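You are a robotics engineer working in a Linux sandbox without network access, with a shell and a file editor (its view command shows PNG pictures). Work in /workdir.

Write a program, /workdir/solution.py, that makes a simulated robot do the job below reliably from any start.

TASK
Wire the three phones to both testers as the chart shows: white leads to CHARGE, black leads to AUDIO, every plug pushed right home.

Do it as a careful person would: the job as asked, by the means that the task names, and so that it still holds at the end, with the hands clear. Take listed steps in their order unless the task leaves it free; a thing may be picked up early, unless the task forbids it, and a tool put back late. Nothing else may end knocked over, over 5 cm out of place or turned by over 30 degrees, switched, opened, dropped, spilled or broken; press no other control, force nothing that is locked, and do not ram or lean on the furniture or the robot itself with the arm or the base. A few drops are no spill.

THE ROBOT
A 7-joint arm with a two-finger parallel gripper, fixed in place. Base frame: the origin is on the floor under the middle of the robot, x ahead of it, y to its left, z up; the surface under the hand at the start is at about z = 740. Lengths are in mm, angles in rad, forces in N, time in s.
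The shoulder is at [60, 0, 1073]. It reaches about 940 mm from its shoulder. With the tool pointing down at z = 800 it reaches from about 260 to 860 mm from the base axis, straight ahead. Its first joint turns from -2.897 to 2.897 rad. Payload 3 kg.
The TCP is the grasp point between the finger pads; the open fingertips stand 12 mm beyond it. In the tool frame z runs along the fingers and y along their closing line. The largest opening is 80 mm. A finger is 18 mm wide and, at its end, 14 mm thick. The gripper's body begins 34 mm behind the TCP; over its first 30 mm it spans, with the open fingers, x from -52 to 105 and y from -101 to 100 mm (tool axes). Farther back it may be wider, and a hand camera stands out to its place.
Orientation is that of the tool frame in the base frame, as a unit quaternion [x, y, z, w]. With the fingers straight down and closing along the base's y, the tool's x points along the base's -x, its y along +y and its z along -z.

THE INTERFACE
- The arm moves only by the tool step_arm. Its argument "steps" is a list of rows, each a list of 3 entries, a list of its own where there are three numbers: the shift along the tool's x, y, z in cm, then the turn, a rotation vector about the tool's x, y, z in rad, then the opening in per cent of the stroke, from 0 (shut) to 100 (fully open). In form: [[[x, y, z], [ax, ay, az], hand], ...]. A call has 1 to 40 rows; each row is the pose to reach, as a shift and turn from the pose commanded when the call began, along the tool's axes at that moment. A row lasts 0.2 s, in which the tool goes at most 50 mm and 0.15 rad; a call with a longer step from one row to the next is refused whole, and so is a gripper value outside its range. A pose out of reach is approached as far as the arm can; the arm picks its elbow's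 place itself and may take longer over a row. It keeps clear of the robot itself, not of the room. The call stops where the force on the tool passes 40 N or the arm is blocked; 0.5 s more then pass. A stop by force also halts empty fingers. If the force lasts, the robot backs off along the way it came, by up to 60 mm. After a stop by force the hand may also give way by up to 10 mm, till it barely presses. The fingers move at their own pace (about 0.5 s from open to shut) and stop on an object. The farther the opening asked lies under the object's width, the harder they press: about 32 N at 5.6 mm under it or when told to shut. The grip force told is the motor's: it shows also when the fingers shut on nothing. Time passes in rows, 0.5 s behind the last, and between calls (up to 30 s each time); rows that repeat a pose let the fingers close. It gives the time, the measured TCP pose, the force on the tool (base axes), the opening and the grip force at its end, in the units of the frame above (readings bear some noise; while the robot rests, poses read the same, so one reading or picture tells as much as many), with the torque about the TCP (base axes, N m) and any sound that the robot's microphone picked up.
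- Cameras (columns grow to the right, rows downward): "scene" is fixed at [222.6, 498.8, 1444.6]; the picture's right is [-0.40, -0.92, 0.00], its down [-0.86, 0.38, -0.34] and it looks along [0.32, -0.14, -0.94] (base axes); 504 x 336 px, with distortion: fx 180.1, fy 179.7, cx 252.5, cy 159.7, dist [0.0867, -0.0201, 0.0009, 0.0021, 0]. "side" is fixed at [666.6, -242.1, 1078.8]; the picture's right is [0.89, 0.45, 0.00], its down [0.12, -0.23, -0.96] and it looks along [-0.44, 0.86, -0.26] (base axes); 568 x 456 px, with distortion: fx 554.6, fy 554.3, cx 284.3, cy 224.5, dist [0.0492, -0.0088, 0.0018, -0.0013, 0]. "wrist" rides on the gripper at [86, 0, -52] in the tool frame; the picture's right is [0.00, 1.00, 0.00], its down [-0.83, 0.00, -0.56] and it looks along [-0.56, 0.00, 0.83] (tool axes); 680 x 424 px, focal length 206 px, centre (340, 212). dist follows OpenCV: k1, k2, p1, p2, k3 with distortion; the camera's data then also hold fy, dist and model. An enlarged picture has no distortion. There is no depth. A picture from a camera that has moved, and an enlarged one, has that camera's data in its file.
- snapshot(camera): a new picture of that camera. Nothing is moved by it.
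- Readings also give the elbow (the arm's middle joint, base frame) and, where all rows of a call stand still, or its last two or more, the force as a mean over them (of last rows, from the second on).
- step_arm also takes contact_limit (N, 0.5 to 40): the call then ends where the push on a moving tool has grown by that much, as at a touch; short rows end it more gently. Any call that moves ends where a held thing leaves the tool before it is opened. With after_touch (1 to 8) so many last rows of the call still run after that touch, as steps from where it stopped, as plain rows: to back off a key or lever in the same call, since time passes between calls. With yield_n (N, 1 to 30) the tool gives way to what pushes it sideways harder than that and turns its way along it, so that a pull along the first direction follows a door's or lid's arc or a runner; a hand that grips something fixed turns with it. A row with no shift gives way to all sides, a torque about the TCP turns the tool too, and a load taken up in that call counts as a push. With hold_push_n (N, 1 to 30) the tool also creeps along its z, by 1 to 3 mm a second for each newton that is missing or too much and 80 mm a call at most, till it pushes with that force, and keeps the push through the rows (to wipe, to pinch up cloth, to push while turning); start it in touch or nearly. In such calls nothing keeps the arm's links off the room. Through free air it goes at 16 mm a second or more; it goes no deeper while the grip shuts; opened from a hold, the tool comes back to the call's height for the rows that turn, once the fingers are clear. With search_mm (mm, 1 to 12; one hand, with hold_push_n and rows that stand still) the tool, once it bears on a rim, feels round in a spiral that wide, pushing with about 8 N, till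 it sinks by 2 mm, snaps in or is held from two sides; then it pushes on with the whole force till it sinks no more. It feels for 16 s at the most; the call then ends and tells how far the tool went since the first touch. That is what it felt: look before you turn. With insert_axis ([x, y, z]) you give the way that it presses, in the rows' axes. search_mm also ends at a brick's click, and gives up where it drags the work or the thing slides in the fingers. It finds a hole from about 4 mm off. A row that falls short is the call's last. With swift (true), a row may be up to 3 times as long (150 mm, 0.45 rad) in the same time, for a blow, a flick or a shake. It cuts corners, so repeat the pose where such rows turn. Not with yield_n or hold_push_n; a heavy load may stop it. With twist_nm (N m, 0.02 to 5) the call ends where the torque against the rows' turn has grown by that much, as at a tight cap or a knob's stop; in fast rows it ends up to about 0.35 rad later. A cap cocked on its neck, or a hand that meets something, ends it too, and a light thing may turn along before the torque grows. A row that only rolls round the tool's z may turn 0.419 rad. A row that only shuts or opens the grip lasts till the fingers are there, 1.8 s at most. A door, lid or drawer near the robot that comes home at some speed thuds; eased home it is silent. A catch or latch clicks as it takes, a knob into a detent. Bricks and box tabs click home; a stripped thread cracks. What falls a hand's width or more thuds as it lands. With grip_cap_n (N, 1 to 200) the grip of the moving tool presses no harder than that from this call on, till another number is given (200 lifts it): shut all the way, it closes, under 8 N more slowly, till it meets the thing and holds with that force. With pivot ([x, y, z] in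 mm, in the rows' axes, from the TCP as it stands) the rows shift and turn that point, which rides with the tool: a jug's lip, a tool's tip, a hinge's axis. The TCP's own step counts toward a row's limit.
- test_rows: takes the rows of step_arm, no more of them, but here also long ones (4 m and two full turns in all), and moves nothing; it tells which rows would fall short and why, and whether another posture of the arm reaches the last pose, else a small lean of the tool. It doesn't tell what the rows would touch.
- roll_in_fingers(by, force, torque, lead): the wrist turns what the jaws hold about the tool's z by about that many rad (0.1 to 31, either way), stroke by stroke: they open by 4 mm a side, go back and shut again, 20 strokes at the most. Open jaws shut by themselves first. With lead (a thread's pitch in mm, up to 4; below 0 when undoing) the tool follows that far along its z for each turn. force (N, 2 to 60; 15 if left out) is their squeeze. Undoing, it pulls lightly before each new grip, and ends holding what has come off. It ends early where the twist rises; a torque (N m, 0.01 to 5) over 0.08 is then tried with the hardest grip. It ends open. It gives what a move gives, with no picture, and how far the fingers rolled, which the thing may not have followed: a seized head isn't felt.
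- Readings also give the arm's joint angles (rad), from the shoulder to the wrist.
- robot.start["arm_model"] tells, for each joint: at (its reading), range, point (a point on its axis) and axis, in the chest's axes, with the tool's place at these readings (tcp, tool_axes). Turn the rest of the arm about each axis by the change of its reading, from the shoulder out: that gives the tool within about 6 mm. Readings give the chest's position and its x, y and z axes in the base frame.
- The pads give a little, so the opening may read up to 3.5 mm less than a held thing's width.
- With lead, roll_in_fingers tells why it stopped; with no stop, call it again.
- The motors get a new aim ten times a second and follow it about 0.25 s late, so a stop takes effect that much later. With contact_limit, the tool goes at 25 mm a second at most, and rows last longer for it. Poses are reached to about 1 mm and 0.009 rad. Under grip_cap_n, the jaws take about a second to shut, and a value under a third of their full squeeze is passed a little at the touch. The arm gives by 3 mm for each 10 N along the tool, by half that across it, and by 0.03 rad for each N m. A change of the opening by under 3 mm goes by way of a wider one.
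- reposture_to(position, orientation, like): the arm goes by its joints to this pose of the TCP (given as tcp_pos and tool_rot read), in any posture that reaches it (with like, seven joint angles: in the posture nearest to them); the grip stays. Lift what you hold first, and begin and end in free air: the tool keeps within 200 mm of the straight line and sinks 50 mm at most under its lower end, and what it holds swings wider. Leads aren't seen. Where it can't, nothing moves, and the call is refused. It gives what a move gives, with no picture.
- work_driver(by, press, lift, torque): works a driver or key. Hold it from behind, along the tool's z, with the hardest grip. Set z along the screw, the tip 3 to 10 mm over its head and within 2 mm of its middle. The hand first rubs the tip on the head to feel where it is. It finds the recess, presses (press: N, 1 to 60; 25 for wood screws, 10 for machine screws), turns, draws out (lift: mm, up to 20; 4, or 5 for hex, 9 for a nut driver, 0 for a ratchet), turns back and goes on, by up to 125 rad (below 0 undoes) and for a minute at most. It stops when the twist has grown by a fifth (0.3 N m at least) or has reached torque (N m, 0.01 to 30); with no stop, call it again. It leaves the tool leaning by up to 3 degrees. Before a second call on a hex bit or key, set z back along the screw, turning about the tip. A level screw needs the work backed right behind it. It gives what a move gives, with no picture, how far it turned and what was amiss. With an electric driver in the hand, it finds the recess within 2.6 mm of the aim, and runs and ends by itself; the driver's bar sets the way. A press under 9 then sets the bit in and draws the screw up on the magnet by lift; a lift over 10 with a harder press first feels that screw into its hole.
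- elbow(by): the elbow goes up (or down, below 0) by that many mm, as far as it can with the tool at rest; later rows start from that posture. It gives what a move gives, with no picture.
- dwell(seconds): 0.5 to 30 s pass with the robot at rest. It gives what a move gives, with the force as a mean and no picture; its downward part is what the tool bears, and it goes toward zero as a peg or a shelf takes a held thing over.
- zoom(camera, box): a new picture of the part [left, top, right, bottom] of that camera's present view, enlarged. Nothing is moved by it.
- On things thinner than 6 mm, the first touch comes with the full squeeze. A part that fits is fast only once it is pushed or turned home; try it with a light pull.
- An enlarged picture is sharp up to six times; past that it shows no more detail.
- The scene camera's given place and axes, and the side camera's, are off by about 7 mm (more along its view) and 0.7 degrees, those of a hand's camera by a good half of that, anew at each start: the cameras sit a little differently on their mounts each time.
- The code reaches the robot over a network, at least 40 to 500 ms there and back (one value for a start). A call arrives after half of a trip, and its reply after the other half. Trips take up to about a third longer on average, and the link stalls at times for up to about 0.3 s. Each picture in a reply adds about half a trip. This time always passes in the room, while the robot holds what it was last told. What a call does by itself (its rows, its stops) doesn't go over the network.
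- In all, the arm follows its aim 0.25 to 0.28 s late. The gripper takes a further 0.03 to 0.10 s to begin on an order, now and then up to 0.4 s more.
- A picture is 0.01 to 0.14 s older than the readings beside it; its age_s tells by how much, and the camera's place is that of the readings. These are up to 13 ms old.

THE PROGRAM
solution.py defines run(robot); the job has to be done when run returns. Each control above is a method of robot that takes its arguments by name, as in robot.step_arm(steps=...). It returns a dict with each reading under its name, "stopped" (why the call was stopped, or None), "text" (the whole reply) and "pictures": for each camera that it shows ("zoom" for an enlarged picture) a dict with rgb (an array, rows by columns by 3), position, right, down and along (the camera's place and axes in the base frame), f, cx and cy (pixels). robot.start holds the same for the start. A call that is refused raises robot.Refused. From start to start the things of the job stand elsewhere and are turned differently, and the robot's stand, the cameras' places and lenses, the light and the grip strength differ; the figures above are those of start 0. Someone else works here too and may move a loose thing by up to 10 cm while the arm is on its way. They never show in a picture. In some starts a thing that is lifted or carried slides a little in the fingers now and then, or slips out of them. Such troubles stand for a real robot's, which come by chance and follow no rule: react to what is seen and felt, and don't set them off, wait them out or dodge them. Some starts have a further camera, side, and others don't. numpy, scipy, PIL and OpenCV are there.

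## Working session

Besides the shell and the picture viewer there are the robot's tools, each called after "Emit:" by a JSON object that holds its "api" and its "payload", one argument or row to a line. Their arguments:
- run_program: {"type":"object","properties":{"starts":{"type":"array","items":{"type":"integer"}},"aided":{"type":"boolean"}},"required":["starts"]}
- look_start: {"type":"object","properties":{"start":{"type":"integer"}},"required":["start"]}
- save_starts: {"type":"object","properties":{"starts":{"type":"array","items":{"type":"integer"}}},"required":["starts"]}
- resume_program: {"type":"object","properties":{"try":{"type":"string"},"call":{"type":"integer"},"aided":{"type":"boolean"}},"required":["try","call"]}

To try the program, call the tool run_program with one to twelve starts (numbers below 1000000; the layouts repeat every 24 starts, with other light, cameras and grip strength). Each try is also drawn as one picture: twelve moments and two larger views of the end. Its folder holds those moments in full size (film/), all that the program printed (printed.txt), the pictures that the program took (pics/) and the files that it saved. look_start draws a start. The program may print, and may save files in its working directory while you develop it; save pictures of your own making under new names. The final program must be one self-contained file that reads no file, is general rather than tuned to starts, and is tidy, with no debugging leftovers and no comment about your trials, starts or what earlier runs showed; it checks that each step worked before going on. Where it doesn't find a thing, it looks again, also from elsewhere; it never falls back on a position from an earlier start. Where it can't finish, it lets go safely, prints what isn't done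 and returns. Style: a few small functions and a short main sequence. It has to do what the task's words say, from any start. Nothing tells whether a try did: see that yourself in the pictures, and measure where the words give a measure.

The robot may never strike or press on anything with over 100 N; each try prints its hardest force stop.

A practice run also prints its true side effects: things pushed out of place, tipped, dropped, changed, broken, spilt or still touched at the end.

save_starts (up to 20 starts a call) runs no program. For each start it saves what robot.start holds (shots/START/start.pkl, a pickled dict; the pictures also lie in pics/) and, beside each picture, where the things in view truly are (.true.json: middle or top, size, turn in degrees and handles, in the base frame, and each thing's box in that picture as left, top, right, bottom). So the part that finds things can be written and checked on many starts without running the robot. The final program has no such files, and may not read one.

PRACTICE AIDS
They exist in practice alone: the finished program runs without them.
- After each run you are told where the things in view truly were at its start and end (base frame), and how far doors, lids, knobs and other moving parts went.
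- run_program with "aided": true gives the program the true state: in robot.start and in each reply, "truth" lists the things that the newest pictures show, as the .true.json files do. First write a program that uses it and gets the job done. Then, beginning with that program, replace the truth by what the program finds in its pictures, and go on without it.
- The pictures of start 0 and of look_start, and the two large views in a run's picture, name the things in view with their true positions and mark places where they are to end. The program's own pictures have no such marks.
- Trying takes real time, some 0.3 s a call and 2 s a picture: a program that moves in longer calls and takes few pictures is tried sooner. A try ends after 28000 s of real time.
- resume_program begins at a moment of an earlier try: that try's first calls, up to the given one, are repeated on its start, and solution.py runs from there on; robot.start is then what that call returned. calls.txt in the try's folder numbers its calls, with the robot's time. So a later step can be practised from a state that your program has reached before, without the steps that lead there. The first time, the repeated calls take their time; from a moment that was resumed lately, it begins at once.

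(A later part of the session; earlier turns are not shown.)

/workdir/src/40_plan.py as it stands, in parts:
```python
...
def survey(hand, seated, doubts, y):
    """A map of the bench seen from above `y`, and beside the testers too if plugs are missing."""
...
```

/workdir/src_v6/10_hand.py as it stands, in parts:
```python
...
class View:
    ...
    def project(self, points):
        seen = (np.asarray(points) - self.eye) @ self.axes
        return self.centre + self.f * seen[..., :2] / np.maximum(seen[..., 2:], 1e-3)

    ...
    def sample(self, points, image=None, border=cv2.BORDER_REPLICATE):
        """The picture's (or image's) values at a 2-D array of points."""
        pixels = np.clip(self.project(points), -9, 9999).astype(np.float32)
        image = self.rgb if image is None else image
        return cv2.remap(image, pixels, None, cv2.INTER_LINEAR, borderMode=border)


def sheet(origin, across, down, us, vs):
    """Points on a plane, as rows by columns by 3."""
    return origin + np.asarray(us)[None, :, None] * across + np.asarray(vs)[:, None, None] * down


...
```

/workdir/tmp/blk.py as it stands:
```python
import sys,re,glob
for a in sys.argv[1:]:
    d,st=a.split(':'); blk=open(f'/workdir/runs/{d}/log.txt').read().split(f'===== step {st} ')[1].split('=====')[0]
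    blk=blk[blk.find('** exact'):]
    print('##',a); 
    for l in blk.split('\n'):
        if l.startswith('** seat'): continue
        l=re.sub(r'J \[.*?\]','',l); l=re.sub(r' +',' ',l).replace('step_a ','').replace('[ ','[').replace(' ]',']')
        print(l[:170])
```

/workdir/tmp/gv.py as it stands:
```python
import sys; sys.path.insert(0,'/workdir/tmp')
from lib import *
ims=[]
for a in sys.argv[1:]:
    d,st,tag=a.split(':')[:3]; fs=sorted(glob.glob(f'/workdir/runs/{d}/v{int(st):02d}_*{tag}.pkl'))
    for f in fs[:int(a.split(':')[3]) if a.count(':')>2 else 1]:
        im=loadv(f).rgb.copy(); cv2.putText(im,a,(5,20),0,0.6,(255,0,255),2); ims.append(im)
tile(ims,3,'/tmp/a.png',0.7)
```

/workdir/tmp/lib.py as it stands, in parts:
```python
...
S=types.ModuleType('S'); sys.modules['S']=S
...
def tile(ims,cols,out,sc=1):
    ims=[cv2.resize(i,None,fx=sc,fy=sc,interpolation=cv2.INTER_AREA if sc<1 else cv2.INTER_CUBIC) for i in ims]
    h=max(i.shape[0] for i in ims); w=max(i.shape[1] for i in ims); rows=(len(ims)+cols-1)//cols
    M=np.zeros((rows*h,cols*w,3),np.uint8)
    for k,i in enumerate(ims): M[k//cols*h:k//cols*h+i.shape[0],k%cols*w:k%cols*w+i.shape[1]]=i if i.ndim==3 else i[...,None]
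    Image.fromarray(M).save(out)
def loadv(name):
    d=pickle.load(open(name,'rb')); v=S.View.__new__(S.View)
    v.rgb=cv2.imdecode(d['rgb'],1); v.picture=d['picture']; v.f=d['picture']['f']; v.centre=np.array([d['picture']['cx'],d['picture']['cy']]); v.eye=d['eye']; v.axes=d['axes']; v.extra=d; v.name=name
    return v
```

View /tmp/a.png

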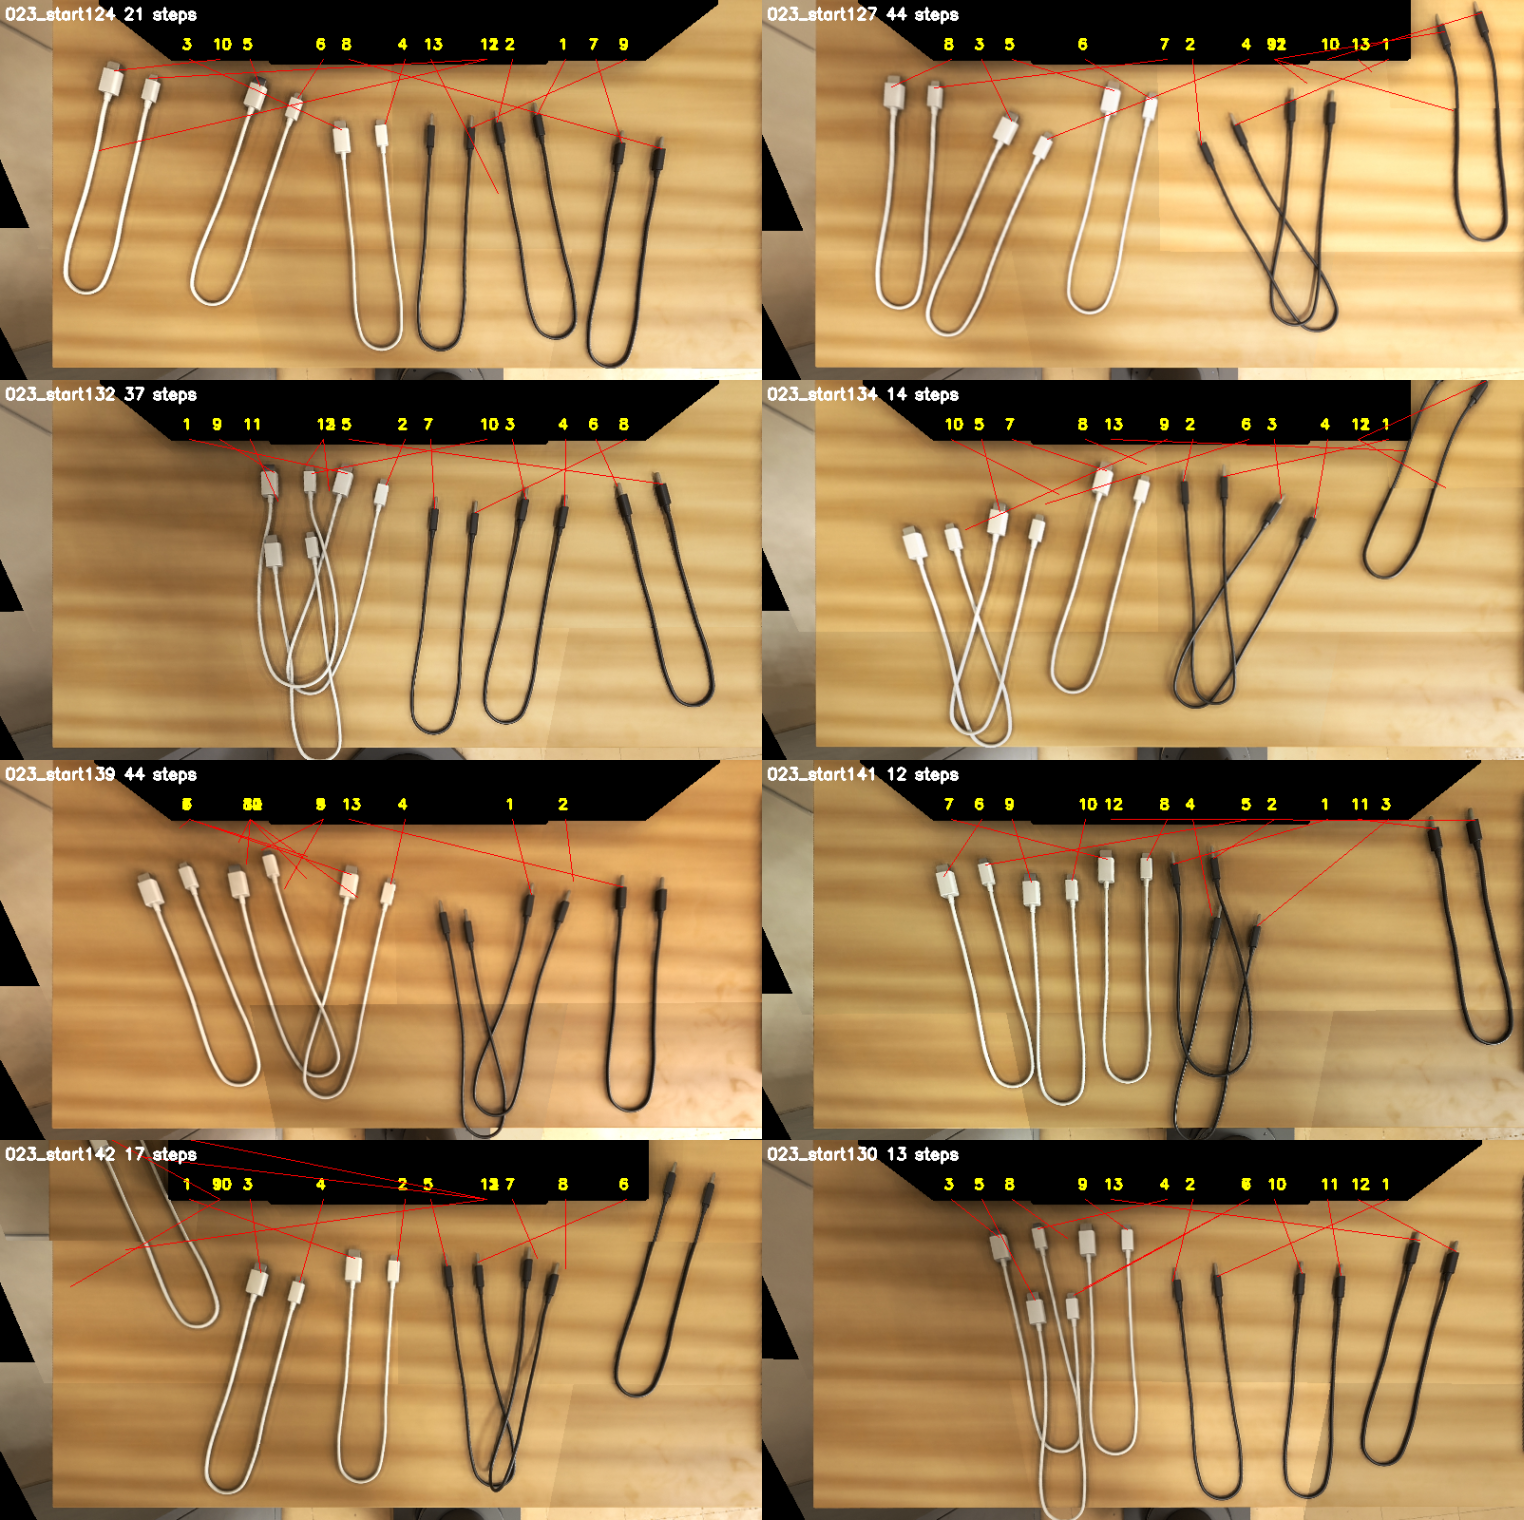

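```bash
cd /workdir/tmp && cat > cross.py <<'E'
from lib import *
ims=[]
for d,(x,y) in (('127',(-215,-105)),('132',(-200,110)),('134',(-260,165)),('134',(-220,-40)),('139',(-220,95)),('139',(-190,-80)),('141',(-170,-45)),('142',(-250,-95)),('130',(-220,120))):
    fs=sorted(glob.glob(f'/workdir/runs/023_start{d}/v01_*survey.pkl')); p=np.array([x,y,3.])
    vs=[loadv(f) for f in fs]; v=max(vs,key=lambda v:min((v.project(p)).min(),(S.PICTURE-v.project(p)).min()))
    im=v.sample(S.sheet(p,-S.Y,-S.X,np.arange(-70,70,0.3),np.arange(-70,70,0.3))); cv2.putText(im,d+' %.2f mm/px'%(np.linalg.norm(p-v.eye)/v.f),(5,20),0,0.6,(255,0,255),2); ims.append(im)
tile(ims,3,'/tmp/a.png')
E
python cross.py
```

```text
(no output)
```

View /tmp/a.png

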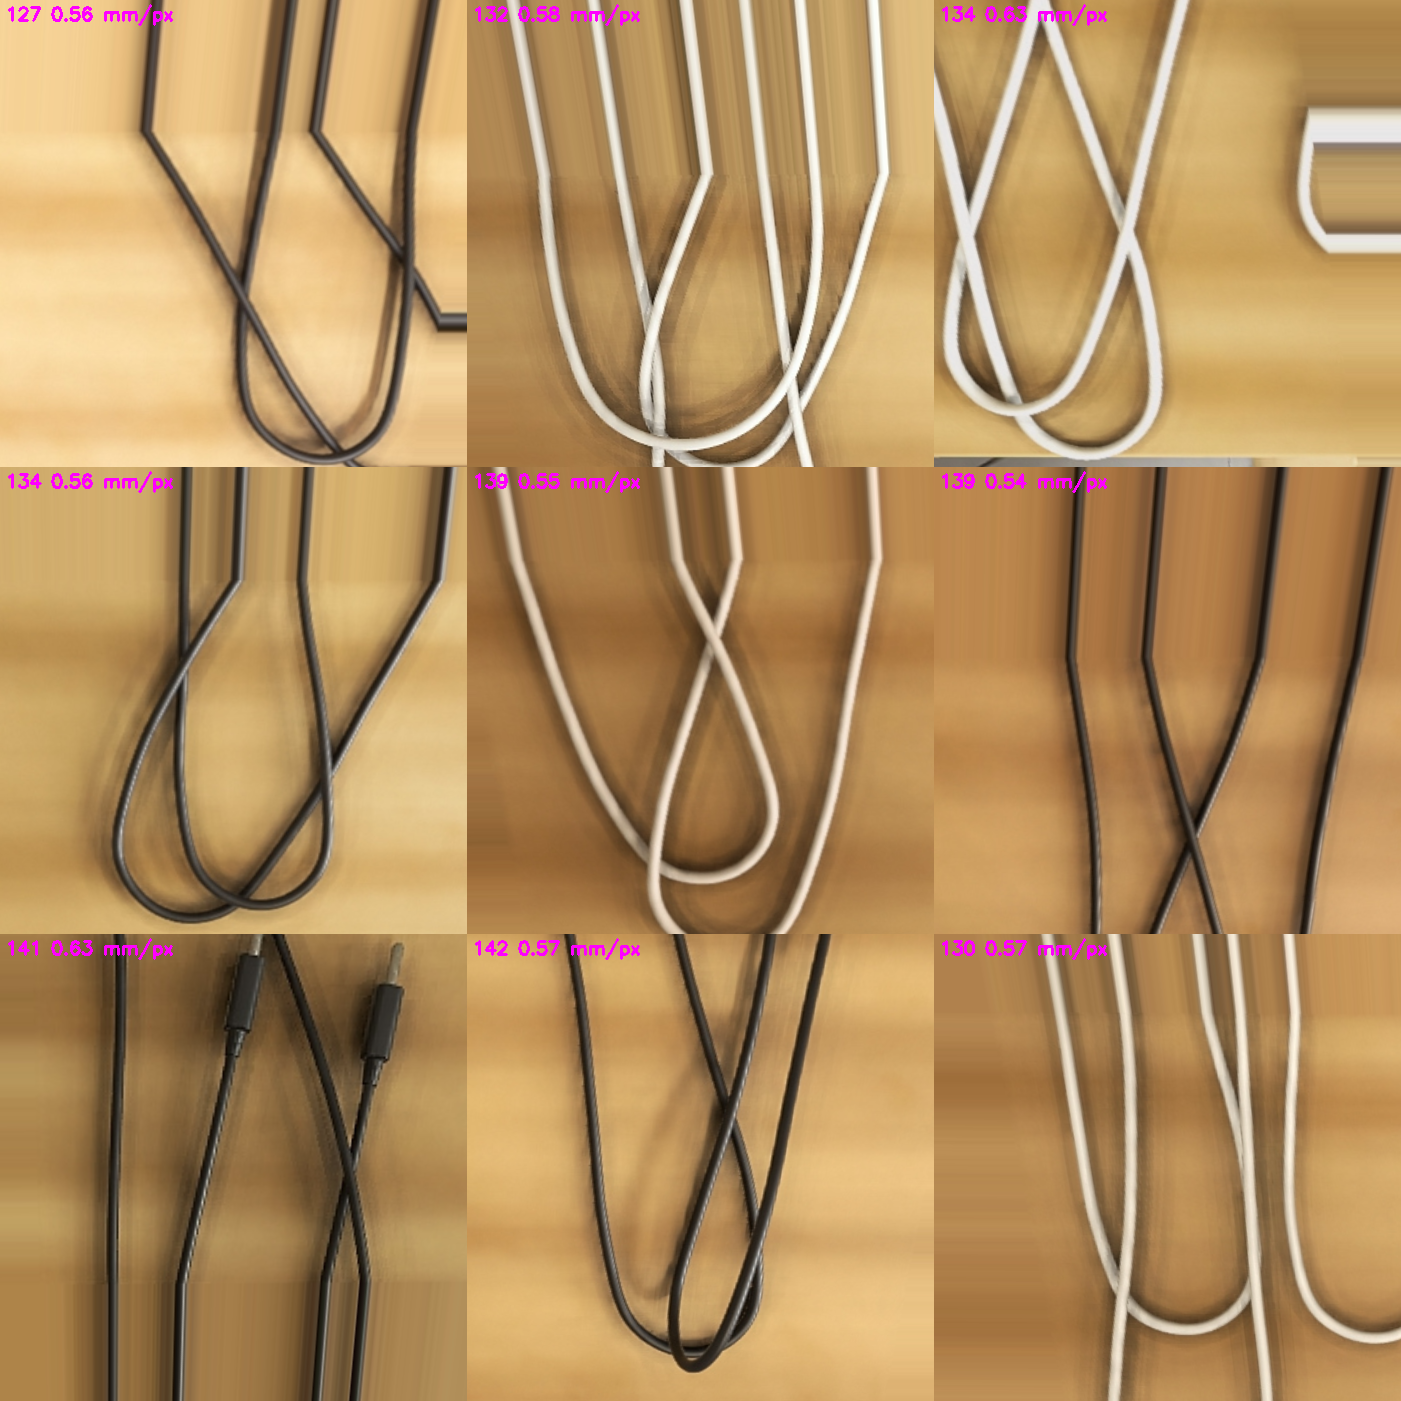

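```bash
cd /workdir/tmp && python blk.py 023_start139:11 023_start132:14 | sed -e 's/J \[.*\]//' | tr -s ' ' | cut -c1-150 | grep -v -e survey -e leads -e TEXT; python gv.py 023_start139:11:grip 023_start139:11:held 023_start139:12:hover 023_start132:14:grip 023_start132:14:held 023_start132:12:grip
```

```text
## 023_start139:11
** exact 1.0s w(-85,53,-57|86) [-85.1 53.] z 6.2 p 0 TRUE wide front [-84.3 54.2] z7.0 h-57 tilt76
** hold 0.5s SQUARE [-93. 65. 14.] h-57 lean 0.0 skew 0.00 w16.0 entry [8. -8.] clutter 0
367 t647 n9 pos [-85.3 58.2 65.2] h-57 F [-0.6 -0.1 0.2] gap 0.2 
368 t650 n9 contact=8 pos [-92.9 65.2 25.] h-57 F [-1.6 -0.5 0.] gap 0.2 
369 t652 n3 pos [-92.5 65. 24.8] h-57 F [0.2 0.1 0.3] gap 23.4 
370 t653 n3 pos [-92.9 65.8 22.9] h-57 F [0.2 -0.1 -0.2] gap 23.4 
371 t654 n3 pos [-93. 64.5 23.1] h-57 F [0.1 0.4 0.2] gap 23.4 
372 t656 n6 contact=3 pos [-93.8 63.8 13.1] h-57 F [-0.8 -0.2 -0.5] gap 23.4 
373 t657 n1 pos [-93.8 63.8 13.1] h-57 F [-0.2 0.1 -0.1] gap 23.4 
374 t659 n5 pos [-93.8 63.8 13.1] h-57 F [0.3 0. 0.] gap 15.3 
** gripped gap 15.3 above -0.4 TRUE wide front [-87.2 52.8] z7.0 h-57 tilt76
376 t661 n2 pos [-94.6 63. 23.] h-57 F [-0.4 0.1 -0.5] gap 15.3 
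377 t669 n14 contact=8 pos [-54. 165.7 59.4] h0 F [0.6 -0.9 0.9] gap 15.3 
378 t672 n6 contact=6 pos [-29.9 165.8 40.2] h0 F [-0.4 0.2 -0.2] gap 15.3 
379 t673 n3 pos [-29.9 166.1 40.3] h0 F [0.1 -0.1 -0.2] gap 15.3 
380 t674 n3 pos [-29.1 165.4 41.4] h0 F [0. -0.3 -0.5] gap 15.3 
381 t676 n3 pos [-29. 165.1 42.3] h-0 F [-0.2 0. -0.3] gap 15.3 
382 t677 n3 pos [-28.9 165.2 42.1] h0 F [0.2 0.1 -0.1] gap 15.3 
** ready: [w166] front at [-15.1 -0.7 0.2] TRUE wide front [-16.7 165.6] z36.0 h-0 tilt76
384 t679 n11 contact=5 pos [-19.7 165.8 43.6] h0 F [-0.7 0. 0.6] gap 15.3 touch 
385 t681 n10 contact=15.3 pos [-19. 166. 43.9] h0 F [-3.4 0. 3.6] gap 15.3 touch 
386 t682 n1 pos [-19.3 164.8 43.9] h0 F [-1.9 0.6 1.4] gap 15.3 
387 t683 n1 pos [-20.1 163.4 42.6] h0 F [-0.6 0.4 0.4] gap 15.3 
388 t692 n4 hold_pu=10 search_=4.0 insert_=[-1. -0. 0.] pos [-15.7 166. 45.4] h-0 F [-7.9 0.4 1.3] gap 15.3 STOP stopped in row 4: it sank and bears a
389 t693 n8 contact=8.1 pos [-15.7 166. 45.4] h-0 F [-0.8 -1.5 0.4] gap 15.3 touch 
390 t694 n1 pos [-15.7 166. 45.3] h-0 F [-2.5 -1.7 2.2] gap 15.3 
** pushed False False [-1.9 -0.1 3.4]
391 t697 n8 pos [-43.9 165.7 41.9] h-0 F [0.3 -0.4 -0.9] gap 15.3 
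** set_aside w(-30,166,0|0)
392 t699 n2 pos [-43.6 166.1 51.9] h-0 F [-0.4 -0.2 0.3] gap 15.3 
393 t704 n9 contact=8 pos [-74.5 165.1 24.8] h-0 F [-0.4 -0.4 0.4] gap 15.3 
394 t706 n5 contact=3 pos [-73.8 166.5 16.7] h-0 F [0.4 0.5 0.3] gap 15.3 
** put down 1.1s [-74. 166. 17.]
!! plug_in: the plug did not go in
PRINT Trying again: the plug did not go in
395 t707 n3 pos [-74. 166.5 16.7] h-0 F [-0. -0. -0.] gap 19.0 
396 t708 n3 pos [-79.1 166.8 32.] h-0 F [-0.2 -0.2 0.3] gap 19.0 
397 t709 n1 pos [-79. 166.8 31.8] h-0 F [0.1 -0.1 0.1] gap 35.1 
398 t718 n19 contact=6 pos [-80.1 166.4 219.6] h-0 F [-0.3 -0.8 0.4] gap 35.1 

## 023_start132:14
** exact 0.9s s(-79,47,-70|95) [-79.3 47.] z 2.8 p 0 TRUE slim front [-86.6 68.] z6.0 h110 tilt90
** hold 0.5s SQUARE [-84. 60. 14.] h-70 lean 0.0 skew 0.00 w12.0 entry [4. 24.] clutter 0
413 t652 n11 pos [-80.6 83.9 64.7] h-70 F [1.1 0.1 -0.3] gap 0.3 
414 t656 n11 contact=8 pos [-84.5 60.1 23.6] h-70 F [-0.1 0.3 0.2] gap 0.3 
415 t657 n3 pos [-84.5 60.2 23.7] h-70 F [0. 0.1 0.2] gap 18.9 
416 t659 n6 contact=3 pos [-84. 60.3 13.7] h-70 F [0.1 -0.2 -0.8] gap 18.9 
417 t660 n1 pos [-84. 60.3 13.9] h-70 F [-0. 0. 0.1] gap 18.9 
418 t662 n5 pos [-84. 60.3 13.9] h-70 F [-0.3 0.2 0.2] gap 10.3 
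** gripped gap 10.3 above 0.4 TRUE slim front [-86.6 66.6] z6.0 h110 tilt90
420 t663 n2 pos [-84.2 60.3 23.3] h-70 F [-0.8 -0.8 0.2] gap 10.3 
421 t669 n17 contact=8 pos [-52. 88.9 64.] h-0 F [0.5 -0.5 -0.3] gap 9.9 
422 t671 n6 contact=6 pos [-27.7 89.6 45.2] h-0 F [-0.6 -0.8 -0.9] gap 9.9 
423 t672 n3 pos [-27.7 89.5 45.4] h-0 F [0.1 -0. -0.3] gap 9.9 
424 t674 n3 pos [-26.6 89.3 46.3] h-0 F [0.3 -0.5 -0.4] gap 9.9 
425 t675 n3 pos [-26.9 88.2 45.1] h0 F [0.1 0.1 -0.1] gap 9.9 
426 t676 n3 pos [-27.1 88.2 46.2] h-0 F [0.3 -0. 0.1] gap 9.9 
** ready: [s89] front at [-12.9 -0.9 0.4] TRUE slim front [-34.4 88.7] z38.0 h180 tilt90
428 t678 n10 contact=5 pos [-20. 88.9 45.4] h-0 F [-1.4 -0.6 0.3] gap 9.5 touch 
429 t679 n1 pos [-21. 89.3 46.5] h-0 F [-0.6 -0.1 -0.6] gap 9.5 
430 t694 n4 hold_pu=10 search_=4.0 insert_=[-1. 0. 0.] pos [-12.9 87.1 54.6] h-0 F [-7.9 -0.2 -0.] gap 5.6 STOP stopped in row 4: it sank and bears ag
** pushed False False [1. -2.2 8.5]
431 t696 n8 pos [-41.2 88.6 45.7] h-0 F [0.1 0.2 -0.4] gap 5.6 
** set_aside s(-28,89,0|0)
432 t698 n2 pos [-41.4 89. 55.6] h-0 F [0.4 0.1 0.2] gap 5.6 
433 t702 n6 contact=8 pos [-75. 103.8 59.1] h6 F [-0. -0.4 -0.4] gap 5.6 
434 t704 n8 contact=8 pos [-74.5 103.7 59.5] h7 F [-0. 0.1 0.6] gap 5.6 
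** put down 1.1s [-75. 104. 60.]
!! plug_in: the plug did not go in
PRINT Trying again: the plug did not go in
435 t705 n3 pos [-74.6 103.6 59.9] h7 F [-0.2 -0.3 0.2] gap 9.0 
436 t706 n3 pos [-79.9 104.8 75.6] h7 F [-1. -0.3 0.5] gap 9.0 
437 t707 n1 pos [-80.3 103.8 75.6] h7 F [0.2 0.1 -0.] gap 35.5 
438 t714 n15 contact=6 pos [-80.3 104.1 219.6] h7 F [-0.2 -0.4 0.6] gap 35.5 
```

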